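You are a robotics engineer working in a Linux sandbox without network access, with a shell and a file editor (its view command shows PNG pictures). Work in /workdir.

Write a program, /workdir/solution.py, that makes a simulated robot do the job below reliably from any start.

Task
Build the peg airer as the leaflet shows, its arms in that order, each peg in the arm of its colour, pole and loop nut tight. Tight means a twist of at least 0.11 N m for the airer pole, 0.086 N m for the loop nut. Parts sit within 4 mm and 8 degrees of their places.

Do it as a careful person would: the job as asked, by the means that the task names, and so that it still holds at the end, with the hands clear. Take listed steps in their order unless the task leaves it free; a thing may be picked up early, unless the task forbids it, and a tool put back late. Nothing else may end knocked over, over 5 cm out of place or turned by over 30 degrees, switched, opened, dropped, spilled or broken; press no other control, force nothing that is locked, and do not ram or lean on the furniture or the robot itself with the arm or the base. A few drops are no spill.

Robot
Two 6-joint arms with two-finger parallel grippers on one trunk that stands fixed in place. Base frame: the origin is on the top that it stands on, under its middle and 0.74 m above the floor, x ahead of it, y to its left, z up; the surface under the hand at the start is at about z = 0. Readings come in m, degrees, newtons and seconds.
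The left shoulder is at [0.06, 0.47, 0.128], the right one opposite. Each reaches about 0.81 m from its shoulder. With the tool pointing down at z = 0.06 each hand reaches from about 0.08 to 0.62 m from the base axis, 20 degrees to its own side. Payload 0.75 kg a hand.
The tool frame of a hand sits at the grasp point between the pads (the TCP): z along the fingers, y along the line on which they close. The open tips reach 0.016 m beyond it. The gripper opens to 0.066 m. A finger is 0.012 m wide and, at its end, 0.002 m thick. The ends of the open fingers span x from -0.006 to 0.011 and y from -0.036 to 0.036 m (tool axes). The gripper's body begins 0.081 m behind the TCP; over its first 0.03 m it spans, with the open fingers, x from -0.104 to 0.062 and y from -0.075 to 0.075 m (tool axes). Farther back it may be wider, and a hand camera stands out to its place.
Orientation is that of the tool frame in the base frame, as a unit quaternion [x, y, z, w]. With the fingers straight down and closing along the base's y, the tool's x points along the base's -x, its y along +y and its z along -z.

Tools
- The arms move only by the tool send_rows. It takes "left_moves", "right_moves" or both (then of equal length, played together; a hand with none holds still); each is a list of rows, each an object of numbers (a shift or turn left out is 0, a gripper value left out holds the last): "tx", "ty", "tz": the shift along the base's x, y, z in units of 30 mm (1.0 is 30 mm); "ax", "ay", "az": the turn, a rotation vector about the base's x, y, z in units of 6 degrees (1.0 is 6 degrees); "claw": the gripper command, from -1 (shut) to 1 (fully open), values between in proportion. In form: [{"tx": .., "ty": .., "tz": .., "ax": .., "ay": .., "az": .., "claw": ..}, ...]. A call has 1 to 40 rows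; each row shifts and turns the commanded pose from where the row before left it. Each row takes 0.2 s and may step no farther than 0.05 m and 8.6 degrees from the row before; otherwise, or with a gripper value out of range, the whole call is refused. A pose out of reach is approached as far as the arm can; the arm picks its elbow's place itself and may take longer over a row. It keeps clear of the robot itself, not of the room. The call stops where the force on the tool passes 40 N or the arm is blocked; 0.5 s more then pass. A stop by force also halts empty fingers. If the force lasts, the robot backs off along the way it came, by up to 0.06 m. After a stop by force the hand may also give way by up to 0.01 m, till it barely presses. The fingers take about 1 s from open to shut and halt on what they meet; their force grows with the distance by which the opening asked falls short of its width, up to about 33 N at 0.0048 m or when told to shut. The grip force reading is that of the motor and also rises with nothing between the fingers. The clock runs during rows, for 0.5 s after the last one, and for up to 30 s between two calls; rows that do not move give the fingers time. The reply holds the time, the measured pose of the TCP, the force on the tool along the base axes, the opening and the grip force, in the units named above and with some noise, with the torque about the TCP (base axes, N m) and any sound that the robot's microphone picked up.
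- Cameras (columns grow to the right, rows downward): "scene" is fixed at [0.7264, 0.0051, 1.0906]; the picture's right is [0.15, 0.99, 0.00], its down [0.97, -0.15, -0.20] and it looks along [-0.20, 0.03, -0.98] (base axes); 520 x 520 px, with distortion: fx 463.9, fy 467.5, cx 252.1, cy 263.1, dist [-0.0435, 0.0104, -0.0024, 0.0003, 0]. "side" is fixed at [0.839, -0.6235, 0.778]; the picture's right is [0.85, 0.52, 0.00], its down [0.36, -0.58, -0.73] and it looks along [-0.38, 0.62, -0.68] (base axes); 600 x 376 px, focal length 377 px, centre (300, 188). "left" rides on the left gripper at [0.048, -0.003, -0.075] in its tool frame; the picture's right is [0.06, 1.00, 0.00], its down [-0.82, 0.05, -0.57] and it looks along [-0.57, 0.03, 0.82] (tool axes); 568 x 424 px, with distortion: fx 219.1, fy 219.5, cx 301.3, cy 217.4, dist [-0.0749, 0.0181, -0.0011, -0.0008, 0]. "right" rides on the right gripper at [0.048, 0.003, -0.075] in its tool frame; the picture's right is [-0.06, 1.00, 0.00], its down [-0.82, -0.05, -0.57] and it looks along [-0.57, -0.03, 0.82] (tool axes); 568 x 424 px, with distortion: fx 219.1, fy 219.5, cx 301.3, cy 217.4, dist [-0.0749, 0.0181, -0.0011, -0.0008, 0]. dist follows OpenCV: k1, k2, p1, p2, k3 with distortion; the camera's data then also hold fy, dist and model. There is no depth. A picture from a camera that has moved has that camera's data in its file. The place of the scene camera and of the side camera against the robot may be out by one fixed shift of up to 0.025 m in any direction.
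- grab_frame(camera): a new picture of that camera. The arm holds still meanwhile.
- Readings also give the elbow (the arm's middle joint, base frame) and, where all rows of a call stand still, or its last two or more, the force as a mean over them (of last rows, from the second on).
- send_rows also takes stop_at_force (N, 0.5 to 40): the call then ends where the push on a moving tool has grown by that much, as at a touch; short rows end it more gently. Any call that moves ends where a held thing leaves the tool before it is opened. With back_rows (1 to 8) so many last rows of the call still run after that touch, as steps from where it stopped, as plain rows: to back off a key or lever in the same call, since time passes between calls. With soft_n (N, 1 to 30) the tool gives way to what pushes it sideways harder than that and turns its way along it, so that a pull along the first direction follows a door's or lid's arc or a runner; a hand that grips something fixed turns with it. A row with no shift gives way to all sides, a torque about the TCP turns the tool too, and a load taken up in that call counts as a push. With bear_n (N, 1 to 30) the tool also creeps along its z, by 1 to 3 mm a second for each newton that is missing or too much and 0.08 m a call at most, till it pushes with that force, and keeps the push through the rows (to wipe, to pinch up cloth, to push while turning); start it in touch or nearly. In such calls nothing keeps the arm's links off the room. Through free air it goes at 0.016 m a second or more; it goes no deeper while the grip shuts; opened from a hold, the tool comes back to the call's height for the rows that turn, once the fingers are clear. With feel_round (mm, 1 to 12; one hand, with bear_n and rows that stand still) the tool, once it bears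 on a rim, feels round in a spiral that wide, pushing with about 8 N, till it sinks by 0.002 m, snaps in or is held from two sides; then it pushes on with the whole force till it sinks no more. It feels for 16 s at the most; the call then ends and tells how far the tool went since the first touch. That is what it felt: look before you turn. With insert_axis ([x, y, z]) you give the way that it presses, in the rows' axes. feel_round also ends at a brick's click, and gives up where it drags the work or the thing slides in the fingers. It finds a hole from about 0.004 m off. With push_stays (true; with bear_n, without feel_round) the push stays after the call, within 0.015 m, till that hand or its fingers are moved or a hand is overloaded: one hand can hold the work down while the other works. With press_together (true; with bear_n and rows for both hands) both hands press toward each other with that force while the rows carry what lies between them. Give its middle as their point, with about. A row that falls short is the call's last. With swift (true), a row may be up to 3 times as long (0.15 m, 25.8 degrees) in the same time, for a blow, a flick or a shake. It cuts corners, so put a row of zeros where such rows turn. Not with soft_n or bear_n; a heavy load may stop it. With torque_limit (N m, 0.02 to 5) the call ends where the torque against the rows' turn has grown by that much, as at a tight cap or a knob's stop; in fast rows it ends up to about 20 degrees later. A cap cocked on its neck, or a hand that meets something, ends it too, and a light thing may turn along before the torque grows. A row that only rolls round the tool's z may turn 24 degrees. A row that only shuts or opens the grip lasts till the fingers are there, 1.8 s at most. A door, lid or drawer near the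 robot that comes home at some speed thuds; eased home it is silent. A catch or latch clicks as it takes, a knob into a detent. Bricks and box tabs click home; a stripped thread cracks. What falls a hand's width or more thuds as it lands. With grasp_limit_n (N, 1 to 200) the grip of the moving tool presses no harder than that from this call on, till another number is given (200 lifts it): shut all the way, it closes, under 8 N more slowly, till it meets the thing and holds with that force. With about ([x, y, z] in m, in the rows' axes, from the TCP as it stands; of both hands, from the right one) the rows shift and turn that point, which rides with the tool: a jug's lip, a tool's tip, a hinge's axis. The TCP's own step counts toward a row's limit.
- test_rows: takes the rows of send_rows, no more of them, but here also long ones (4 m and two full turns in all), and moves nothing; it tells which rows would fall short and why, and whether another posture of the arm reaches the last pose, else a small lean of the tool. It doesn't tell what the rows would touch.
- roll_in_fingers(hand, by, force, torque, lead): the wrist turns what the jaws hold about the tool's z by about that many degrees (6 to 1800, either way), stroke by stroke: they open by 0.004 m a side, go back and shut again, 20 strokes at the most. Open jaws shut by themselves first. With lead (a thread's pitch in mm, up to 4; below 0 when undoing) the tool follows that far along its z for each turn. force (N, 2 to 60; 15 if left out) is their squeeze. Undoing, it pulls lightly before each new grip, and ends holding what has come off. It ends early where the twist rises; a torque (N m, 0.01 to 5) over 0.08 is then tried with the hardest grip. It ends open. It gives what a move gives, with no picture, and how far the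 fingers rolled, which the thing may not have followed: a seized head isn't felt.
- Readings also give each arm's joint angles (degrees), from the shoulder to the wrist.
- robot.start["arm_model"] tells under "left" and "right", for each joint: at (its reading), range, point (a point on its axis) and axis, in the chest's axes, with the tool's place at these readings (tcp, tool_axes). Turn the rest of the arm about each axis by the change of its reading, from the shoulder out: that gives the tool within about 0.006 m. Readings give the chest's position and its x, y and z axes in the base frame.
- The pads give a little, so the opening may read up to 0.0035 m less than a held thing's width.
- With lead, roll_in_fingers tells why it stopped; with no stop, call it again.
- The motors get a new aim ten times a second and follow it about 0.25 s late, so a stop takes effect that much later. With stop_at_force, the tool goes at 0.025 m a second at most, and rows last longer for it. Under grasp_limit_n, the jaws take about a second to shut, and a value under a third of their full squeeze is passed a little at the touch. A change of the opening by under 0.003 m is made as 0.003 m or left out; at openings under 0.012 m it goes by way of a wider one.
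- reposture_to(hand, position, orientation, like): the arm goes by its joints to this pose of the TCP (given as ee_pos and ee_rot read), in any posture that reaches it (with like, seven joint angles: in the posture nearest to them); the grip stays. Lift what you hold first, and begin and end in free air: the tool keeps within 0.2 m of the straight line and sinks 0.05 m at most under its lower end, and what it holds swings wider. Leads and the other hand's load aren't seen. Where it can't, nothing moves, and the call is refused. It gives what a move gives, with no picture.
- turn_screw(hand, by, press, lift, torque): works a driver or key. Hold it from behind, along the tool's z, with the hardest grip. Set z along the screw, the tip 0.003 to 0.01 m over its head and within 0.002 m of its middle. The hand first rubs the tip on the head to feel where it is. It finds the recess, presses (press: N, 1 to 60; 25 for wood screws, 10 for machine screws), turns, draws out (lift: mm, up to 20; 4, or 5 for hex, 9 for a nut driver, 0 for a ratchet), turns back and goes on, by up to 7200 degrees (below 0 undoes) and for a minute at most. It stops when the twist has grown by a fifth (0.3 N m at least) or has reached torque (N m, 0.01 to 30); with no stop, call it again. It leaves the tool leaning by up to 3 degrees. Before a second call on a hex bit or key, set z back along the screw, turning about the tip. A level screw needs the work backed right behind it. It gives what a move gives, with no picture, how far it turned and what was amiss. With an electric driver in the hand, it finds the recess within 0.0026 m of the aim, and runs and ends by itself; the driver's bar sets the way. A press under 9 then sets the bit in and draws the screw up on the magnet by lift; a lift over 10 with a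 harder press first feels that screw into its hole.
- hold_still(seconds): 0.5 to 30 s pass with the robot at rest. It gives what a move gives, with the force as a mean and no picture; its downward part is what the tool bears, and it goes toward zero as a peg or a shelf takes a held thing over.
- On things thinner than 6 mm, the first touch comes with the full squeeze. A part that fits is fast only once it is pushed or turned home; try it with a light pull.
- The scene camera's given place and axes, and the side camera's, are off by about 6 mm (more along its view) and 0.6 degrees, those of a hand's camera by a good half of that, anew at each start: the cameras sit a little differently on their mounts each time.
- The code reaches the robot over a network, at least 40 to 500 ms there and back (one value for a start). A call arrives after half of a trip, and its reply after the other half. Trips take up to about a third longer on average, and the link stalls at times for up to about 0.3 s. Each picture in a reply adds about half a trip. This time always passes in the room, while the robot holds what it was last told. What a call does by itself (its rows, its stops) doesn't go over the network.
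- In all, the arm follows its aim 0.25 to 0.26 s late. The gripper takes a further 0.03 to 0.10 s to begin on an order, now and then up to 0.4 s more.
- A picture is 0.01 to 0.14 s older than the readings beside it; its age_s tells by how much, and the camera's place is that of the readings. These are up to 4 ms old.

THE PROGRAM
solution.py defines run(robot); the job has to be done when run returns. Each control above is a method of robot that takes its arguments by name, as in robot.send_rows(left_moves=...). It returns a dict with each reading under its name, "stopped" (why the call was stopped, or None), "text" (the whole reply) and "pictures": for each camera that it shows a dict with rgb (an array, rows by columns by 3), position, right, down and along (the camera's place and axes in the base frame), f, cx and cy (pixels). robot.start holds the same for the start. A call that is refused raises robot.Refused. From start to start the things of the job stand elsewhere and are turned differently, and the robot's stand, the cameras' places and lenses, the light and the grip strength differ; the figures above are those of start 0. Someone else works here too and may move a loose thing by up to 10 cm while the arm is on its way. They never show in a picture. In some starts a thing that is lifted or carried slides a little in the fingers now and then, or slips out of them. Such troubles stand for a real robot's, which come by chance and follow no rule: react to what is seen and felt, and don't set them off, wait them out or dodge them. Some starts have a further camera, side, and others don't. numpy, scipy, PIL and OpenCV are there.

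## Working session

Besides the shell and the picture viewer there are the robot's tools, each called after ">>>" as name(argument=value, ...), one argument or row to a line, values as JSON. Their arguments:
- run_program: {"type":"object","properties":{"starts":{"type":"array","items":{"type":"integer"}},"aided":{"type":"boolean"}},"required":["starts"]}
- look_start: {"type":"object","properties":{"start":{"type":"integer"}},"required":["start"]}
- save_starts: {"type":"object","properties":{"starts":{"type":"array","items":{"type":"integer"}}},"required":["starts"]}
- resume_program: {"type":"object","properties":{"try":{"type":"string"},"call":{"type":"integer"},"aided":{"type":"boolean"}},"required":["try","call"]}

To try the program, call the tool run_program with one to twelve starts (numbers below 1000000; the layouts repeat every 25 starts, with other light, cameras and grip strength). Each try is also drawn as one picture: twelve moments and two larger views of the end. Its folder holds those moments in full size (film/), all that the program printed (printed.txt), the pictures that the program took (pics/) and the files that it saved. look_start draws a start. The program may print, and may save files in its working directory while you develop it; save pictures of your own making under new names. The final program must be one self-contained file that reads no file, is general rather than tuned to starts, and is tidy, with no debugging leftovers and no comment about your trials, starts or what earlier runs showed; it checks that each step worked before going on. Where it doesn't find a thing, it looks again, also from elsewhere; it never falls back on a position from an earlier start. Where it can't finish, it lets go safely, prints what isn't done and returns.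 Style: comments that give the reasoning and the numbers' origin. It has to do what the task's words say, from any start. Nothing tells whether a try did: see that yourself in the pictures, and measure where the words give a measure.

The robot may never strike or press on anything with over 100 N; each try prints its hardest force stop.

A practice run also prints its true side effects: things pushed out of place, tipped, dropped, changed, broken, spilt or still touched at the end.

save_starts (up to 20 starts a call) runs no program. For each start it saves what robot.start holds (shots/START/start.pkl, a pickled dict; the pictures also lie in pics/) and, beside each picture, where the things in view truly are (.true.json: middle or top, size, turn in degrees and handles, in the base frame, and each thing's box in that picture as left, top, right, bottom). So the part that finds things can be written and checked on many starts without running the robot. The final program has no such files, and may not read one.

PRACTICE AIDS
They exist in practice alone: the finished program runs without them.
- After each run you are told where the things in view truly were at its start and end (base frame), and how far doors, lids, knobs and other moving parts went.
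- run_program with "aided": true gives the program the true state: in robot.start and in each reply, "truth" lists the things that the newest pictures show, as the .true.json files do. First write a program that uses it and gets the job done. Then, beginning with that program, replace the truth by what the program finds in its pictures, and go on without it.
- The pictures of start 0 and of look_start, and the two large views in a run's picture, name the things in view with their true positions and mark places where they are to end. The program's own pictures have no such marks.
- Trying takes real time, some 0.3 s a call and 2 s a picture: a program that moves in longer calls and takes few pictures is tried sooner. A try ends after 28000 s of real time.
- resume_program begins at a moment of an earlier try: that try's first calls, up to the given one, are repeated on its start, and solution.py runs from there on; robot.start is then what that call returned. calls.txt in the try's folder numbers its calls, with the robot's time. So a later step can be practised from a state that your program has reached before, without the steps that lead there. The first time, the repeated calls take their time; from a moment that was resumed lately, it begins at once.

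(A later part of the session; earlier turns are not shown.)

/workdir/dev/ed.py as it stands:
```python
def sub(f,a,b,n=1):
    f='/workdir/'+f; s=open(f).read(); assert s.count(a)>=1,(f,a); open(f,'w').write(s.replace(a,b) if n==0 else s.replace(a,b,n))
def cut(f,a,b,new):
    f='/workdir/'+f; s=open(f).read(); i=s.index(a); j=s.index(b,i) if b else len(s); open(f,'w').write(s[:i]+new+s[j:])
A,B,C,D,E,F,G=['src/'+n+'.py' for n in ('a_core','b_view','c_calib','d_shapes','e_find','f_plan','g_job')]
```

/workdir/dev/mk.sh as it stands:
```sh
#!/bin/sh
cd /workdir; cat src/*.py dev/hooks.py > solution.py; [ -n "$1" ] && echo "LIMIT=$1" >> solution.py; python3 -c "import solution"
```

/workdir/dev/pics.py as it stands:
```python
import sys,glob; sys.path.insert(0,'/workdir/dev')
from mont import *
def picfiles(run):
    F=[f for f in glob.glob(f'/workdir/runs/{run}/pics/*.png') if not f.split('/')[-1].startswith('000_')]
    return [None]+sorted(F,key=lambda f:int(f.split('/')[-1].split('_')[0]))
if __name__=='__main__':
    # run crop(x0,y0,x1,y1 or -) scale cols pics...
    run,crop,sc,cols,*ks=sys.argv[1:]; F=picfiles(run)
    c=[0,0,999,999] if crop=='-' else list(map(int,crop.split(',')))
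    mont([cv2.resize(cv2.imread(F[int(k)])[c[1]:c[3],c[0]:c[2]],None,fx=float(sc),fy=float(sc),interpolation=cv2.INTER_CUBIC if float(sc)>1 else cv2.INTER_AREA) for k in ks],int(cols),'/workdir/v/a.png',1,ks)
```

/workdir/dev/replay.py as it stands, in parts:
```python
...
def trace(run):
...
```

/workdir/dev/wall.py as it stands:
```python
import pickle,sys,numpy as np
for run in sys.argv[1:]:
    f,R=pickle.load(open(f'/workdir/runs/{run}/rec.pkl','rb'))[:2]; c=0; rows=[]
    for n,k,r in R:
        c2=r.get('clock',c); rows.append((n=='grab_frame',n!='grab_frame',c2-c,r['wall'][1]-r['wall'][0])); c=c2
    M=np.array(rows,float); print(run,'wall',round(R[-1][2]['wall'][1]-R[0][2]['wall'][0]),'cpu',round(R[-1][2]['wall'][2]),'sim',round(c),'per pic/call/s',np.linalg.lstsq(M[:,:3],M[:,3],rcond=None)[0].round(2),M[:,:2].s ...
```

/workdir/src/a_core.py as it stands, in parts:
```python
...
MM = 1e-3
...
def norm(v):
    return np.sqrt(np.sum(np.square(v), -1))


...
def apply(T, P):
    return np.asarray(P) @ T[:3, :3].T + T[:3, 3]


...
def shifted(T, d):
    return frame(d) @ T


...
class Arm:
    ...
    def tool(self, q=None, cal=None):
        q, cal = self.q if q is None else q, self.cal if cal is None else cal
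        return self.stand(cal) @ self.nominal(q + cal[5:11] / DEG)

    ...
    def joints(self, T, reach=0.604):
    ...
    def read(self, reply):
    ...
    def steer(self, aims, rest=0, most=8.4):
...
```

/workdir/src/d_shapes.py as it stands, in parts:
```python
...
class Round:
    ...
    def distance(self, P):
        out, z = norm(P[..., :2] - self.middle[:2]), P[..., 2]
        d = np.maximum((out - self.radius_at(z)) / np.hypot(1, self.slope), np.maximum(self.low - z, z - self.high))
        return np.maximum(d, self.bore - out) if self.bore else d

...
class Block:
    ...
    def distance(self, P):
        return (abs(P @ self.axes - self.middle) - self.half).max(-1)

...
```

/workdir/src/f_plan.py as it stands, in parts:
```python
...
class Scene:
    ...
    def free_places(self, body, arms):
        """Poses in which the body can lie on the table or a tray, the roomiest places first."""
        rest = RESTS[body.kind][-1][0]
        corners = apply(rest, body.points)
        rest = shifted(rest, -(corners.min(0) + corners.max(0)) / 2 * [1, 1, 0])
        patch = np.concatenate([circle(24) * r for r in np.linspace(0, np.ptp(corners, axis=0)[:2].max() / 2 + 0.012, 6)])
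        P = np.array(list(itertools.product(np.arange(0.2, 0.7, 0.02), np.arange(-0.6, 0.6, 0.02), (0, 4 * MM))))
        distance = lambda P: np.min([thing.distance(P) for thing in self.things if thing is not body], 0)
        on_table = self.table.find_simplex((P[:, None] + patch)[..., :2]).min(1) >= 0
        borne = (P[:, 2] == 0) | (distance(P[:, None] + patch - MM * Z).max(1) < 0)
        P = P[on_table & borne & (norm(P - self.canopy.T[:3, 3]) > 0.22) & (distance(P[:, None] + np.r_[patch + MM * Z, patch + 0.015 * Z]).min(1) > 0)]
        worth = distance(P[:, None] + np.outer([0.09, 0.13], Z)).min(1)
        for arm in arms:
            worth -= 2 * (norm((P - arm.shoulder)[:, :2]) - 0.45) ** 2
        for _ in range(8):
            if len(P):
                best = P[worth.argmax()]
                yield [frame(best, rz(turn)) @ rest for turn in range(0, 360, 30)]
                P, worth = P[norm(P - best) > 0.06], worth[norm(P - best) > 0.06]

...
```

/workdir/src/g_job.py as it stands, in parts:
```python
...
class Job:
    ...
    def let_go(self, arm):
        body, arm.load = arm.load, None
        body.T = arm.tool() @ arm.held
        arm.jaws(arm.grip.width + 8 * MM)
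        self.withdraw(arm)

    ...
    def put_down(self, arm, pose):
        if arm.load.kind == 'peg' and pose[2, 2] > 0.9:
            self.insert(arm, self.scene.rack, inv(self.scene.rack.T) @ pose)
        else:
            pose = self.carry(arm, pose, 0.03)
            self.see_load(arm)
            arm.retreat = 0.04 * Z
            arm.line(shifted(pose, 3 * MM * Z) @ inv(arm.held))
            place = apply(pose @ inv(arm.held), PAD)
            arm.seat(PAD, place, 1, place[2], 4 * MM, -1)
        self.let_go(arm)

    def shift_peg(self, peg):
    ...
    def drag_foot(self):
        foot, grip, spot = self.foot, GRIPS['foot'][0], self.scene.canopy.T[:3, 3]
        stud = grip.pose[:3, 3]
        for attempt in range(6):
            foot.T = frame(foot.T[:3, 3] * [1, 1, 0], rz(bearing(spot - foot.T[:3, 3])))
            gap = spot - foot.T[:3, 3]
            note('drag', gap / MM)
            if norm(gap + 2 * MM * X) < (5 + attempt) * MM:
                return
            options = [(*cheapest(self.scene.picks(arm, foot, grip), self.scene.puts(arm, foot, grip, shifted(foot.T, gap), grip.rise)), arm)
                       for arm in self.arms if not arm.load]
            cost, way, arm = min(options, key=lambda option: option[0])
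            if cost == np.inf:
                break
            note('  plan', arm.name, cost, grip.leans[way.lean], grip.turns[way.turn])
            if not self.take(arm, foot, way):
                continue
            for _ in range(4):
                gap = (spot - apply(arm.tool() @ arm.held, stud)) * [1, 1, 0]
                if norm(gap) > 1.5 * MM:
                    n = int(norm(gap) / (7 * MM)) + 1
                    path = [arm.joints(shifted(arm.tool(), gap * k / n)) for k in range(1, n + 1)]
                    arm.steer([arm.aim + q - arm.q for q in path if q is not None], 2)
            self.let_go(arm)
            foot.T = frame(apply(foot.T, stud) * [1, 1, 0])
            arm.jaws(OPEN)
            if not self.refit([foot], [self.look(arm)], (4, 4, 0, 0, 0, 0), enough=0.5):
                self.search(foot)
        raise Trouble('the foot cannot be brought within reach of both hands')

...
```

```bash
cd /workdir && python3 - <<'E'
exec(open('dev/ed.py').read())
sub(F,"        worth = distance(P[:, None] + np.outer([0.09, 0.13], Z)).min(1)\n","        headroom = distance(P[:, None] + np.outer(np.arange(0.09, 0.3, 0.04), Z)).min(1)\n        P, worth = P[headroom > 0.03], headroom[headroom > 0.03]\n")
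cut(G,"            for _ in range(4):\n                gap = (spot","            self.let_go(arm)\n            foot.T",'''            for _ in range(6):
                gap = (spot - apply(arm.tool() @ arm.held, stud)) * [1, 1, 0]
                if norm(gap) > 1.5 * MM and arm.width > 6.3 * MM:
                    n = int(norm(gap) / (7 * MM)) + 1
                    path = [arm.joints(shifted(arm.tool(), gap * k / n)) for k in range(1, n + 1)]
                    arm.steer([arm.aim + q - arm.q for q in path[:9] if q is not None], 1)
''')
E
grep -l "via red arm" cache/*.dry; grep -h "direct.* arm" cache/*.dry | awk '{print $4,$5,$6,$7,$8}' | sort -n | tail -12 | tr '\n' ';'; grep -B3 -A1 "via red arm" cache/*.dry; for k in pole hub disc nut peg; do grep -h "direct.* $k" cache/*.dry | awk '{print $4,$5,$6,$7,$8}' | sort -n | tail -5 | tr '\n' ';'; echo; done; sh dev/mk.sh 2300
```

```text
cache/029_start119.dry
5.15 -30 (0.008, False) 0;5.2 -34 (0.008, False) 0;5.29 -34 (0.008, False) 0;5.9 -34 (0.008, False) 0;6.03 -30 (0.008, False) 0;6.39 -30 (0.008, False) 0;6.8 -34 (0.008, False) 4;6.9 -34 (0.008, False) 4;7.12 -34 (0.008, False) 4;7.74 -34 (0.008, False) 4;9.22 -30 (0.008, False) 4;13.29 26 (0.008, False) 0;cache/029_start119.dry-  direct white pole 1.02 0 (0.008, False) 0 False
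cache/029_start119.dry-direction [8.23 8.32 1.54 1.73 1.89 2.38 3.72 6.46  inf  inf  inf  inf]
cache/029_start119.dry-  direct white hub 3.56 10 (0.008, False) 0 False
cache/029_start119.dry:  via red arm [ 299.99 -314.64    1.  ] 0.99 9.96 -38 0.01 0 False
cache/029_start119.dry-  direct red arm 7.12 -34 (0.008, False) 4 False
0.92 0 (0.008, False) 0;0.96 0 (0.008, False) 0;0.97 0 (0.008, False) 0;1.02 0 (0.008, False) 0;1.15 0 (0.008, False) 0;
3.66 10 (0.008, False) 0;3.68 10 (0.008, False) 0;3.69 10 (0.008, False) 0;3.69 10 (0.008, False) 0;4.19 -15 (0.008, False) 0;
6.57 10 (0.008, False) 0;6.64 10 (0.008, False) 0;7.14 20 (0.008, False) 0;7.73 5 (0.008, False) 0;8.38 5 (0.008, False) 0;
6.8 -10 (0.008, False) 0;6.98 -5 (0.008, False) 0;7.21 10 (0.008, False) 0;9.28 -10 (0.008, False) 3;10.32 -10 (0.008, False) 3;
6.47 80 (0.008, False) 0;6.66 72 (0.008, False) 0;7.5 48 (0.004, False) 0;9.48 64 (0.005, True) 0;10.12 56 (0.004, False) 0;
```

>>> run_program(
  starts=[128,144,133,145],
  aided=true,
)

```text
start 128: the program ran to its end; ended at 1430 s after 848 calls; force stops 6, the hardest at 40 N; side effects: none; picture: runs/033_start128/film.png
truly, at the start (base frame, m): airer foot middle [0.455, -0.002, 0.016], turned 80.0 degrees; airer hub middle [0.519, 0.255, 0.023], turned 89.0 degrees; red airer arm middle [0.585, -0.368, 0.022], turned 76.0 degrees; red swivel peg middle [0.659, 0.366, 0.017], turned -40.0 degrees; yellow airer arm middle [0.454, -0.336, 0.022], turned 76.0 degrees; yellow swivel peg middle [0.485, 0.191, 0.038], turned 2.0 degrees; green airer arm middle [0.541, -0.357, 0.022], turned 76.0 degrees; green swivel peg middle [0.323, 0.408, 0.038], turned 21.0 degrees; blue airer arm middle [0.41, -0.326, 0.022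], turned 76.0 degrees; blue swivel peg middle [0.673, 0.201, 0.038], turned -80.0 degrees; pink airer arm middle [0.498, -0.347, 0.022], turned 76.0 degrees; pink swivel peg middle [0.443, 0.146, 0.038], turned -97.0 degrees; clamp disc middle [0.601, 0.254, 0.01], turned 89.0 degrees; airer pole middle [0.519, 0.385, 0.08], turned 89.0 degrees; loop nut middle [0.603, 0.373, 0.029], turned 89.0 degrees; airer leaflet middle [0.19, 0.048, 0.133], turned 89.0 degrees
truly, at the end (base frame, m): airer foot middle [0.439, 0.051, 0.016], turned 84.0 degrees; airer hub middle [0.439, 0.052, 0.129], turned -64.0 degrees; red airer arm middle [0.528, 0.037, 0.132], turned -9.0 degrees; red swivel peg middle [0.549, 0.036, 0.01], turned 56.0 degrees; yellow airer arm middle [0.483, 0.13, 0.132], turned 61.0 degrees; yellow swivel peg middle [0.431, 0.405, 0.048], turned -60.0 degrees; green airer arm middle [0.377, 0.116, 0.132], turned 134.0 degrees; green swivel peg middle [0.323, 0.408, 0.038], turned 21.0 degrees; blue airer arm middle [0.358, 0.013, 0.132], turned -154.0 degrees; blue swivel peg middle [0.673, 0.201, 0.038], turned -80.0 degrees; pink airer arm middle [0.451, -0.038, 0.132], turned -82.0 degrees; pink swivel peg middle [0.428, 0.276, 0.048], turned -51.0 degrees; clamp disc middle [0.439, 0.051, 0.154], turned -22.0 degrees; airer pole middle [0.439, 0.051, 0.096], turned 131.0 degrees; loop nut middle [0.439, 0.051, 0.185], turned 39.0 degrees; airer arm tray middle [0.508, -0.353, 0.012], turned 76.0 degrees
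Not finished: the red peg cannot be picked up
['TROUBLE the left arm cannot follow a line', 'TROUBLE in press the left arm was stopped', 'TROUBLE in press the left arm was stopped', 'TROUBLE in press the left arm was stopped']

start 144: the program ran to its end; ended at 1327 s after 882 calls; force stops 7, the hardest at 43 N; side effects: none; picture: runs/033_start144/film.png
truly, at the start (base frame, m): airer foot middle [0.462, 0.025, 0.016], turned 111.0 degrees; airer hub middle [0.498, 0.31, 0.023], turned 90.0 degrees; red airer arm middle [0.577, -0.218, 0.022], turned 91.0 degrees; red swivel peg middle [0.483, 0.198, 0.038], turned 33.0 degrees; yellow airer arm middle [0.442, -0.219, 0.022], turned 91.0 degrees; yellow swivel peg middle [0.658, 0.301, 0.038], turned -16.0 degrees; green airer arm middle [0.532, -0.218, 0.022], turned 91.0 degrees; green swivel peg middle [0.558, 0.507, 0.038], turned 31.0 degrees; blue airer arm middle [0.397, -0.22, 0.022], turned 91.0 degrees; blue swivel peg middle [0.671, 0.24, 0.038], turned -104.0 degrees; pink airer arm middle [0.487, -0.219, 0.022], turned 91.0 degrees; pink swivel peg middle [0.339, 0.422, 0.038], turned 88.0 degrees; clamp disc middle [0.58, 0.31, 0.01], turned 90.0 degrees; airer pole middle [0.495, 0.44, 0.08], turned 90.0 degrees; loop nut middle [0.58, 0.43, 0.029], turned 90.0 degrees; airer leaflet middle [0.226, 0.059, 0.133], turned 86.0 degrees
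truly, at the end (base frame, m): airer foot middle [0.46, 0.113, 0.016], turned 110.0 degrees; airer hub middle [0.46, 0.113, 0.129], turned 136.0 degrees; red airer arm middle [0.54, 0.073, 0.132], turned -26.0 degrees; red swivel peg middle [0.594, 0.047, 0.123], turned 105.0 degrees; yellow airer arm middle [0.521, 0.178, 0.132], turned 47.0 degrees; yellow swivel peg middle [0.562, 0.222, 0.126], turned -7.0 degrees; green airer arm middle [0.417, 0.192, 0.132], turned 119.0 degrees; green swivel peg middle [0.388, 0.245, 0.126], turned 23.0 degrees; blue airer arm middle [0.371, 0.096, 0.132], turned -169.0 degrees; blue swivel peg middle [0.312, 0.084, 0.125], turned -154.0 degrees; pink airer arm middle [0.448, 0.024, 0.132], turned -97.0 degrees; pink swivel peg middle [0.441, -0.036, 0.126], turned 13.0 degrees; clamp disc middle [0.459, 0.112, 0.154], turned 83.0 degrees; airer pole middle [0.46, 0.113, 0.096], turned 138.0 degrees; loop nut middle [0.46, 0.113, 0.185], turned -71.0 degrees; airer parts tray middle [0.51, 0.37, 0.037], turned 91.0 degrees
['TROUBLE in press the left arm was stopped', 'TROUBLE in press the left arm was stopped', 'TROUBLE in press the left arm was stopped', 'TROUBLE in press the left arm was stopped']

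start 133: the program ran to its end; ended at 1705 s after 916 calls; force stops 8, the hardest at 40 N; side effects: airer peg3 is still touched; picture: runs/033_start133/film.png
truly, at the start (base frame, m): airer foot middle [0.483, 0.073, 0.016], turned 101.0 degrees; airer hub middle [0.525, 0.312, 0.023], turned 96.0 degrees; red airer arm middle [0.578, -0.297, 0.022], turned 83.0 degrees; red swivel peg middle [0.316, 0.436, 0.038], turned -58.0 degrees; yellow airer arm middle [0.444, -0.28, 0.022], turned 83.0 degrees; yellow swivel peg middle [0.388, 0.277, 0.038], turned 142.0 degrees; green airer arm middle [0.533, -0.292, 0.022], turned 83.0 degrees; green swivel peg middle [0.336, 0.366, 0.038], turned 108.0 degrees; blue airer arm middle [0.399, -0.274, 0.022], turned 83.0 degrees; blue swivel peg middle [0.625, 0.383, 0.013], turned -77.0 degrees; pink airer arm middle [0.489, -0.286, 0.022], turned 83.0 degrees; pink swivel peg middle [0.516, 0.245, 0.038], turned 14.0 degrees; clamp disc middle [0.607, 0.32, 0.01], turned 96.0 degrees; airer pole middle [0.51, 0.441, 0.08], turned 96.0 degrees; loop nut middle [0.596, 0.44, 0.029], turned 96.0 degrees; airer leaflet middle [0.216, 0.083, 0.133], turned 95.0 degrees
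truly, at the end (base frame, m): airer foot middle [0.432, 0.084, 0.016], turned 98.0 degrees; airer hub middle [0.432, 0.083, 0.129], turned -155.0 degrees; red airer arm middle [0.511, 0.041, 0.132], turned -28.0 degrees; red swivel peg middle [0.567, 0.011, 0.129], turned -51.0 degrees; yellow airer arm middle [0.497, 0.146, 0.132], turned 44.0 degrees; yellow swivel peg middle [0.541, 0.19, 0.128], turned -131.0 degrees; green airer arm middle [0.393, 0.165, 0.132], turned 115.0 degrees; green swivel peg middle [0.366, 0.222, 0.126], turned 74.0 degrees; blue airer arm middle [0.343, 0.072, 0.132], turned -173.0 degrees; blue swivel peg middle [0.291, 0.466, 0.231], turned 88.0 degrees; pink airer arm middle [0.416, -0.005, 0.132], turned -101.0 degrees; pink swivel peg middle [0.516, 0.245, 0.038], turned 14.0 degrees; clamp disc middle [0.433, 0.083, 0.154], turned -169.0 degrees; airer pole middle [0.432, 0.084, 0.096], turned 86.0 degrees; loop nut middle [0.432, 0.084, 0.185], turned 98.0 degrees; airer parts tray middle [0.531, 0.374, 0.037], turned 96.0 degrees
Not finished: the slate foot is nowhere to be seen
['TROUBLE in press the left arm was stopped', 'TROUBLE in press the left arm was stopped', 'TROUBLE in press the left arm was stopped', 'TROUBLE in press the left arm was stopped']

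start 145: the program ran to its end; ended at 1334 s after 716 calls; force stops 0; side effects: airer peg0 is still touched; picture: runs/033_start145/film.png
truly, at the start (base frame, m): airer foot middle [0.477, -0.079, 0.016], turned 72.0 degrees; airer hub middle [0.498, 0.21, 0.023], turned 90.0 degrees; red airer arm middle [0.582, -0.335, 0.022], turned 85.0 degrees; red swivel peg middle [0.537, 0.119, 0.038], turned 164.0 degrees; yellow airer arm middle [0.448, -0.324, 0.022], turned 85.0 degrees; yellow swivel peg middle [0.617, 0.256, 0.013], turned -174.0 degrees; green airer arm middle [0.537, -0.331, 0.022], turned 85.0 degrees; green swivel peg middle [0.348, 0.345, 0.038], turned 155.0 degrees; blue airer arm middle [0.403, -0.32, 0.022], turned 85.0 degrees; blue swivel peg middle [0.371, 0.41, 0.038], turned 90.0 degrees; pink airer arm middle [0.493, -0.327, 0.022], turned 85.0 degrees; pink swivel peg middle [0.635, 0.413, 0.038], turned -67.0 degrees; clamp disc middle [0.58, 0.21, 0.01], turned 90.0 degrees; airer pole middle [0.495, 0.34, 0.08], turned 90.0 degrees; loop nut middle [0.58, 0.33, 0.029], turned 90.0 degrees; airer leaflet middle [0.187, -0.062, 0.133], turned 90.0 degrees
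truly, at the end (base frame, m): airer foot middle [0.407, 0.066, 0.016], turned 75.0 degrees; airer hub middle [0.407, 0.066, 0.129], turned 135.0 degrees; red airer arm middle [0.487, 0.024, 0.13], turned -27.0 degrees; red swivel peg middle [0.291, 0.468, 0.224], turned -38.0 degrees; yellow airer arm middle [0.471, 0.129, 0.13], turned 45.0 degrees; yellow swivel peg middle [0.615, 0.258, 0.013], turned -174.0 degrees; green airer arm middle [0.367, 0.147, 0.13], turned 116.0 degrees; green swivel peg middle [0.348, 0.345, 0.038], turned 155.0 degrees; blue airer arm middle [0.318, 0.053, 0.13], turned -171.0 degrees; blue swivel peg middle [0.371, 0.41, 0.038], turned 90.0 degrees; pink airer arm middle [0.392, -0.023, 0.13], turned -100.0 degrees; pink swivel peg middle [0.635, 0.413, 0.038], turned -67.0 degrees; clamp disc middle [0.407, 0.066, 0.155], turned 77.0 degrees; airer pole middle [0.407, 0.066, 0.096], turned -18.0 degrees; loop nut middle [0.407, 0.066, 0.191], turned 134.0 degrees; airer arm tray middle [0.504, -0.332, 0.012], turned 85.0 degrees
Not finished: the slate foot is nowhere to be seen
['TROUBLE the slate foot left the fingers', 'TROUBLE the airer is not where it was', 'TROUBLE the slate foot is nowhere to be seen', 'TROUBLE the slate foot is nowhere to be seen']
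```

```bash
cd /workdir && grep -A200 "mount red peg" runs/033_start144/log.txt | grep -v "settle\|votes" | grep -v "refit.*arm \[[0-9.]*\] .*tilt 0/[01]$" | cut -c1-200 | head -52
```

```text
930 c619 p87 mount red peg
930 c619 p87 direct red peg 6.76 56 (0.008, False) 0 False
939 c622 p88 refit red peg [0.56] 20 [-1.3 3.6 -0.1 -0. -0. -0. ] | err [-0.9, 4.6, 3.4] tilt 3/0
945 c626 p88 grip red peg 24.5
954 c630 p89 refit red peg [0.48, 0.38, 0.15] 64 [-0.9 0.3 2.2 -0.8 -0.3 1.2] | err [0.3, 0.7, 2.2] tilt 1/2
957 c633 p90 refit red peg [0.61, 0.56, 0.43] 48 [-0.2 -0.1 2.1 -0. 0.9 0.1] | err [0.9, 0.2, 1.5] tilt 1/1
968 c645 p90 seat 11 [4.2, 2.7, -1.5, -3.4, -3.8, -4.2] [-0.2, -0.4, -4.2, 2.0] floor -6.5
968 c647 p91 refit red peg [0.64, 0.52, 0.21] 52 [ 1.2 -0. -0.4 -0.2 -1.8 0.3] | err [0.5, -0.4, 1.2] tilt 2/0
968 c647 p91 height 9.21
974 c650 p91 press [-30. 40. 60. -50. 45. 61.] 9.01 [-1.3, 4.3, -1.8] [-2.0, 2.6, -2.8] [-2.3, 2.5, -3.3]
976 c652 p92 refit red peg [0.58, 0.51, 0.17] 51 [-0.63 -0.25 -0.66 0.19 0.74 -0.23] | err [0.3, 0.3, 0.3] tilt 1/2
976 c652 p92 refit red arm [0.72, 0.7] 38 [ 0.1 -0. -1.9 0.5 -0.2 3.3] | err [-0.7, -2.5, -1.2] tilt 0/1
976 c652 p92 proud 1.13
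982 c657 p93 refit airer [0.23] 8 [-0.05 -0.04 0. 0. 0. -0.29] | err [1.8, -1.9, -0.1] tilt 0/0
982 c657 p93 SEARCH slate foot | err [-0.1, -1.0, 0.0] tilt 0/0
1002 c666 p97 refit airer [0.87] 1155 [ 0.2 0. 0. 0. 0. -2. ] | err [-0.1, -0.6, 0.0] tilt 0/0
1002 c666 p97 refit yellow arm [0.9] 205 [ 1. -0.1 -0.3 -1.2 -1.4 -0. ] | err [0.6, 0.3, -0.1] tilt 2/0
1002 c666 p97 refit green arm [0.83] 187 [-1. 0.3 2. -1.2 1.8 -0.2] | err [-0.5, 0.2, 1.6] tilt 2/0
1002 c666 p97 refit blue arm [0.92] 163 [-0.1 -0.51 -0.85 -0.83 0.61 -0.13] | err [-0.8, -1.2, -0.0] tilt 1/0
1002 c666 p97 refit pink arm [0.89] 178 [ 0.4 0.3 -1. -1.1 -0.3 -0.1] | err [0.1, 0.0, 0.2] tilt 1/0
1002 c666 p97 refit red peg [0.68] 89 [-1.9 -2.8 0.9 1.2 -1. 0.1] | err [0.4, 0.8, 0.4] tilt 2/1
1002 c666 p97 mount yellow peg
1002 c666 p97 direct yellow peg 2.83 32 (0.008, False) 0 False
1012 c669 p98 refit yellow peg [0.73] 66 [ 0.49 -0.04 -0.06 -0.06 0.04 -0.01] | err [0.5, -0.3, -1.3] tilt 0/0
1016 c672 p98 grip yellow peg 24.5
1022 c676 p99 refit yellow peg [0.55, 0.46, 0.3] 59 [-1.3 -0.1 -1.1 0.2 2.3 -0.2] | err [-0.3, -0.0, -0.3] tilt 3/0
1026 c679 p100 refit yellow peg [0.62, 0.61, 0.2] 46 [ 0.4 0.1 0.1 0.1 -3.4 -0. ] | err [0.9, -0.5, 0.2] tilt 3/2
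1036 c690 p100 seat 8 [2.1, -0.2, -2.9, -6.0] [0.1, -0.2, -6.1, 0.0] floor -6.5
1037 c692 p101 refit yellow peg [0.65, 0.59, 0.33] 44 [ 0.38 0.02 -0.51 0.04 -0.3 -0.02] | err [0.8, -0.4, -0.3] tilt 1/3
1037 c692 p101 height 8.76
1043 c695 p101 STOP stopped in row 7 (left hand): the force on the tool passed its limit at 40 N (the readings are from after the stop); the commanded pose is now the measured one 
1044 c696 p101 TROUBLE in press the left arm was stopped
1044 c697 p102 refit yellow peg [0.67, 0.62, 0.31] 50 [-0.02 0.01 -0.03 -0.02 -0.33 0.01] | err [0.9, -0.6, 0.2] tilt 2/2
1044 c697 p102 refit yellow arm [0.71, 0.7] 60 [ 0.3 0.1 -1.9 1. -1.1 3.6] | err [3.4, -1.6, -2.1] tilt 2/1
1044 c697 p102 proud 4.15
1049 c700 p102 STOP stopped in row 3 (left hand): the force on the tool passed its limit at 40 N (the readings are from after the stop); the commanded pose is now the measured one 
1050 c701 p102 TROUBLE in press the left arm was stopped
1050 c702 p103 refit yellow peg [0.67, 0.64, 0.27] 56 [-0.01 0.01 0.02 0.06 0.03 -0.03] | err [0.3, -0.8, 0.0] tilt 2/2
1050 c702 p103 refit yellow arm [0.74, 0.72] 61 [ 0.1 0.1 -0.5 0.2 -0.3 1.5] | err [3.9, -1.8, -3.0] tilt 2/1
1050 c702 p103 proud 4.48
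1053 c704 p103 STOP stopped in row 3 (left hand): the force on the tool passed its limit at 40 N (the readings are from after the stop); the commanded pose is now the measured one 
1054 c705 p103 TROUBLE in press the left arm was stopped
1054 c706 p104 refit yellow peg [0.72, 0.65, 0.28] 52 [ 0.04 0.01 -0.16 0.06 0.1 -0.03] | err [0.5, -0.9, -0.2] tilt 2/2
1054 c706 p104 refit yellow arm [0.77, 0.74] 61 [ 0.08 0.16 -0.23 0.06 -0.15 0.59] | err [4.6, -2.3, -3.4] tilt 2/1
1054 c706 p104 proud 4.49
1061 c711 p105 refit airer [0.51] 130 [-1.1 0.8 0. 0. 0. 1.3] | err [-0.1, -1.3, 0.0] tilt 0/0
1061 c711 p105 refit red arm [0.64] 59 [ 0.38 -0.02 -0.61 -0.52 -0.47 -0.25] | err [0.8, -0.2, 0.2] tilt 1/0
1061 c711 p105 refit yellow arm [0.55] 64 [ 0.37 0.5 0.82 0.27 -0.57 0.73] | err [0.0, 0.4, 1.5] tilt 1/0
1061 c711 p105 refit red peg [0.79] 43 [ 0.88 0.15 -0.09 -0.85 0.77 -0.02] | err [0.9, -1.4, -0.6] tilt 1/1
1061 c711 p105 refit yellow peg [0.55] 46 [-0.7 0.6 -0.1 -1.6 0.2 0.1] | err [3.3, -2.2, -3.6] tilt 2/2
1061 c711 p105 mount green peg
1061 c711 p105 direct green peg 2.6 8 (0.008, False) 0 False
```

```bash
cd /workdir && grep -A60 "mount white nut" runs/033_start145/log.txt | grep -v "settle\|refit.* arm " | cut -c1-170 | head -34; grep -A12 "mount red peg" runs/033_start145/log.txt | cut -c1-170 | head -14
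```

```text
814 c507 p82 mount white nut
814 c507 p82 direct white nut 5.51 10 (0.008, False) 0 False
824 c510 p83 refit white nut [0.9] 55 [-3.2 1.9 0. 0. 0. -0.3] | err [-0.3, -0.4, 0.3] tilt 0/0
833 c517 p83 grip white nut 24.5
843 c521 p84 refit white nut [0.52, 0.43, 0.46] 35 [-0. 0.32 0.28 0.1 0.16 -0.02] | err [0.9, -0.5, -0.5] tilt 2/3
843 c521 p84 refit slate disc [0.28] 31 [ 0.48 0.22 0.01 -0. -0. 0.03] | err [-0.0, -1.0, -1.1] tilt 0/0
843 c521 p84 votes -2 19.41 17.37
843 c521 p84 refit airer [0.59] 228 [0.3 0.3 0. 0. 0. 2.3] | err [-0.1, -0.6, 1.9] tilt 0/2
844 c523 p85 refit white nut [0.57, 0.54, 0.44] 39 [ 0.02 0.09 -0.26 0.04 0.04 0. ] | err [0.5, -1.0, 0.3] tilt 1/2
844 c523 p85 refit slate disc [0.34] 60 [ 1.8 -0.9 0. -0. -0. 0.1] | err [1.8, -1.9, -1.0] tilt 0/0
860 c539 p85 seat 14 [3.5, -0.4, -0.2, -0.3, -0.3, -6.1, -6.1] [-0.5, 0.4, -6.2, 0.0] floor -6.0
861 c541 p86 refit white nut [0.48, 0.42, 0.36] 38 [-0.17 -0.07 -0.03 0.04 0.15 -0. ] | err [0.7, -1.4, -0.3] tilt 2/0
861 c541 p86 height 5.73
867 c546 p87 votes 0 34.26 34.26
867 c546 p87 refit airer [0.62] 333 [-0.8 -0.06 0. 0. 0. -0.27] | err [-1.3, -0.6, 1.9] tilt 0/2
867 c546 p87 refit white nut [0.84] 53 [ 0.5 -0.9 3.9 0.4 0.3 0.3] | err [0.2, -1.1, -2.1] tilt 0/0
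870 c549 p88 votes -2 34.59 33.3
870 c549 p88 refit airer [0.59] 314 [0.1 0.2 0. 0. 0. 2.1] | err [-1.1, -0.4, 1.9] tilt 0/2
870 c549 p88 refit white nut [0.89] 50 [ 1.3 -0.8 4.5 -0.1 1.1 0.5] | err [0.5, -0.8, -1.5] tilt 1/0
870 c550 p89 refit white nut [0.62] 55 [ 2.4 -1.7 0.1 -0. 0. 1.1] | err [1.1, -1.8, -5.9] tilt 0/0
882 c558 p89 stroke 23.0 [-0.9 -0. -2.1] [0.02, 0.05, 0.02, 0.57]
887 c563 p90 votes -2 42.0 39.77
887 c563 p90 refit airer [0.61] 413 [ 3.1 -1.7 0. 0. 0. 0.7] | err [-0.0, -0.8, 1.9] tilt 0/3
887 c563 p90 refit white nut [0.69] 47 [ 1.8 -0.6 0.7 0.2 0.1 0.6] | err [-1.4, 0.4, -5.4] tilt 0/0
887 c563 p90 mount red peg
887 c563 p90 direct red peg 6.98 72 (0.008, False) 0 False
897 c566 p91 refit red peg [0.45] 15 [-0.2 3.7 -0.1 -0. -0. -0. ] | err [1.6, 4.1, 3.5] tilt 3/0
902 c569 p91 grip red peg 24.5
911 c573 p92 refit red peg [0.53, 0.49, 0.21] 43 [ 1.5 0.4 1.8 -0.5 -2.4 1.3] | err [-0.4, 0.3, 1.1] tilt 2/1
911 c573 p92 votes 6 3.0 2.0
911 c573 p92 refit airer [0.14] 30 [-0.04 0.53 0. 0. 0. -0.37] | err [9.4, -1.9, 1.9] tilt 0/3
911 c573 p92 TROUBLE the airer is not where it was
913 c575 p92 SEARCH slate foot
1002 c604 p104 TROUBLE the slate foot is nowhere to be seen
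887 c563 p90 mount red peg
887 c563 p90 direct red peg 6.98 72 (0.008, False) 0 False
897 c566 p91 refit red peg [0.45] 15 [-0.2 3.7 -0.1 -0. -0. -0. ] | err [1.6, 4.1, 3.5] tilt 3/0
901 c568 p91 settle 0 [0.85 0.09 0.05]
902 c569 p91 grip red peg 24.5
911 c573 p92 refit red peg [0.53, 0.49, 0.21] 43 [ 1.5 0.4 1.8 -0.5 -2.4 1.3] | err [-0.4, 0.3, 1.1] tilt 2/1
911 c573 p92 refit red arm [0.0] 0 [0. 0. 0. 0. 0. 0.] | err [0.2, -0.4, 1.9] tilt 0/3
911 c573 p92 votes 6 3.0 2.0
911 c573 p92 refit airer [0.14] 30 [-0.04 0.53 0. 0. 0. -0.37] | err [9.4, -1.9, 1.9] tilt 0/3
911 c573 p92 TROUBLE the airer is not where it was
913 c575 p92 SEARCH slate foot
1002 c604 p104 TROUBLE the slate foot is nowhere to be seen
1002 c604 p104 SEARCH slate foot
```

```bash
cd /workdir && python3 dev/wall.py 033_start144 033_start133; grep -h "SOUND" runs/03*/log.txt | cut -c1-100 | head; cat > /tmp/a.py <<'E'
exec(open('/workdir/dev/replay.py').read())
import re
for run in ('033_start144','033_start133'):
  O=trace(run)
  for l in open(f'runs/{run}/log.txt'):
    if ' height ' in l and int(l.split()[0])>940:
        c=int(l.split()[1][1:]); print(run,c,O[c]['q'].round(),l.split()[-1])
        for k in range(c+1,c+7):
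            o=O[k]
            if o['n']!='send_rows' or 'claw' in o['rows'][0]: break
            print('  ',((o['T']-O[c]['T'])[:3,3]/MM).round(1),None if o['aim'] is None else (o['aim']-o['q']).round(1),np.round(o['r']['left_ft_force']),np.round(o['r']['left_moment'],1),(o['r']['stopped'] or '')[8:17])
E
python3 /tmp/a.py
```

```text
033_start144 wall 2834 cpu 103 sim 1327 per pic/call/s [0.95 1.52 1.08] [139. 743.]
033_start133 wall 3486 cpu 96 sim 1704 per pic/call/s [1.16 1.45 1.22] [177. 739.]
1365 c817 p123 SOUND thud
033_start144 647 [-30.  40.  58. -48.  46.  59.] 9.21
   [ -1.3   4.2 -10.4] [-0.1  0.9 -0.3  1.5  1.  -0.6] [ 9. -6. 12.] [-0.  -0.1  0.1] 
   [ -1.9   2.5 -11.5] [-0.3  2.5  0.9  1.4  0.7  0.3] [-4.  3. 18.] [-0.2 -0.1  0. ] 
   [ -2.3   2.4 -12. ] [-0.3  3.7  1.8  2.   1.  -0.3] [10. -4. 28.] [-0.  -0.3 -0. ] 
   [ -1.3   1.  -10.3] [-0.1 -1.3 -1.5  0.8 -0.2 -1.3] [-3.  3.  1.] [ 0.2  0.2 -0.3] 
033_start144 692 [-26.  23.  74.  -2.  56.   4.] 8.76
   [-1.9  2.4 -8. ] [-0.4  0.7 -0.  -0.2  0.7  0.9] [ 8. -2. 12.] [0.  0.3 0.1] 
   [-0.8  1.7 -9.9] [-0.8  2.1  1.  -0.1  1.2  1.3] [16. -3. 27.] [-0.1  0.3  0.1] 
   [-1.2  1.4 -8.9] [-1.   3.5  1.2 -0.   1.7  3.1] [ 3. -3.  6.] [ 0.1  0.3 -0. ] in row 7 
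033_start144 735 [-33.   3.  98.   0.  74.  -6.] 5.22
   [-2.6 -1.9 -6.4] [ 0.  -0.1  0.4  0.2  0.   0.5] [-1. -0.  5.] [ 0.  -0.1  0. ] 
   [ -2.2   0.3 -10.6] [ 0.   0.9  0.9 -0.1 -0.3  1.3] [ 2. -0. 18.] [-0.1  0.2  0.2] 
   [ -2.7   5.  -15.7] [-0.5  1.9  0.9 -0.3 -0.6  1.3] [ 1.  3. 26.] [-0.   0.5  0.3] 
   [ -1.9   0.2 -15.4] [-0.4  2.1  1.  -0.3 -0.6  1.1] [-2.  5. 31.] [-0.1  0.6  0.2] 
   [-0.5 -4.2 -5.5] [ 0.5 -1.2 -0.2  0.3  0.6  0.3] [ 1. -3. -4.] [-0.3 -0.4  0.1] 
033_start144 790 [-38.  11. 101. -53.  64.  94.] 8.45
   [-0.4 -0.5 -2.2] [ 0.4  0.6  0.2  0.6 -0.1  0.9] [-2.  0. 11.] [-0.1  0.1  0.1] 
   [-0.8  0.7 -7.9] [ 0.6  0.9  0.6  1.2 -0.2  0. ] [-5. -0. 14.] [-0.2 -0.1  0.4] 
   [-0.6 -0.9 -9.2] [ 0.8  2.2  1.1  2.8 -0.7 -0.4] [-2. -4. 29.] [-0.2 -0.2  0.1] 
   [-1.1 -0.6 -9.3] [ 0.7  2.3  0.7  2.9 -0.4 -0.1] [-4.  0. 24.] [-0.3 -0.   0.2] 
   [-0.6 -1.3 -6.6] [-0.  -1.  -0.4 -0.2  0.1  0.5] [-3.  2. -1.] [-0.  -0.3  0.3] 
033_start144 840 [-53.  34.  58.   3.  52.  -6.] 9.84
   [-2.5  1.4 -8. ] [0.5 0.5 0.8 0.4 0.5 0.5] [  4. -12.  14.] [0.1 0.  0. ] 
   [ -1.9   1.2 -10. ] [ 0.9  2.   1.8 -0.   1.   0.4] [  8. -16.  25.] [-0.2 -0.4  0. ] 
   [ -2.4   1.2 -10.3] [1.1 3.3 2.1 0.1 1.5 0.2] [-4. -3. 26.] [-0.4 -0.7  0. ] 
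   [ 1.9  0.7 -5.7] [ 0.  -1.4 -0.4 -0.2 -0.6  0.4] [-11.  15.  -5.] [-0.1 -0.   0.1] 
033_start133 632 [-40.  37.  59. -16.  38.  22.] 9.52
   [ 1.6  4.9 -5.8] [ 0.4  1.3  1.  -3.2  1.5  6.9] [ 6. -3. 12.] [-0.5 -0.3  0.2] 
   [ 1.1  5.2 -6.5] [-0.   2.7  2.  -3.1  1.7  7.3] [13. -8. 20.] [-0.5 -0.5  0.4] 
   [ 0.3  4.3 -5.9] [-0.1  3.9  2.8 -2.2  2.4  6. ] [-0.  1.  3.] [ 0.2  0.2 -0.2] in row 3 
033_start133 686 [-22.  28.  66. -24.  70.  58.] 9.24
   [-1.5  0.3 -5.7] [-0.7  0.4  0.3  0.   0.6  0.2] [11. -1. 14.] [0.1 0.2 0. ] 
   [-1.2 -0.4 -8.5] [-0.9  1.4  1.3  0.6  0.6  0.9] [18. -1. 27.] [0.1 0.4 0. ] 
   [-1.1 -1.9 -6.9] [-1.2  2.6  1.7  1.4  0.8 -2.8] [0. 1. 5.] [ 0.1  0.3 -0.1] in row 5 
033_start133 732 [-38.   3.  98.   1.  72.  11.] 4.47
   [-1.7 -0.2 -6.4] [-0.1  0.2  0.3  0.2 -0.   0.4] [-2.  0.  5.] [-0.3 -0.2  0.1] 
   [ -0.7   2.6 -11.4] [-0.3  1.1  0.8 -0.2 -0.4  0.9] [ 3.  0. 22.] [0.1 0.2 0.2] 
   [ -2.1   3.8 -15.3] [-0.6  2.1  1.  -0.7 -0.7  1.7] [ 1.  5. 29.] [-0.1  0.5  0.4] 
   [ -0.5   2.3 -15.2] [-0.7  2.3  0.9 -0.5 -0.7  1.1] [-2.  8. 28.] [0.  0.5 0.2] 
   [-2.  -3.8 -4.4] [ 0.2 -1.  -0.3  0.5  0.3 -0. ] [-0. -2. -4.] [-0.3 -0.1  0. ] 
```

```bash
cd /workdir && wc -l src/*.py && ls dev && ls -d tries/* 2>/dev/null | tail -12; ls
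```

```text
  351 src/a_core.py
   94 src/b_view.py
   76 src/c_calib.py
  196 src/d_shapes.py
  112 src/e_find.py
  231 src/f_plan.py
  542 src/g_job.py
 1602 total
aid.py
ba.py
ba2.py
base0.py
dry.py
ed.py
em.py
em2.py
ev_close.py
ev_find.py
ev_fit.py
ev_spot.py
exp_peg.py
hooks.py
mk.sh
mont.py
off.py
pics.py
plot.py
poses.pkl
replay.py
setup.py
survey_opt.py
tr.py
vis0.py
wall.py
x.sh
yaws.py
cache
dev
pics
runs
shots
solution.py
src
src_v1
start0
v
```

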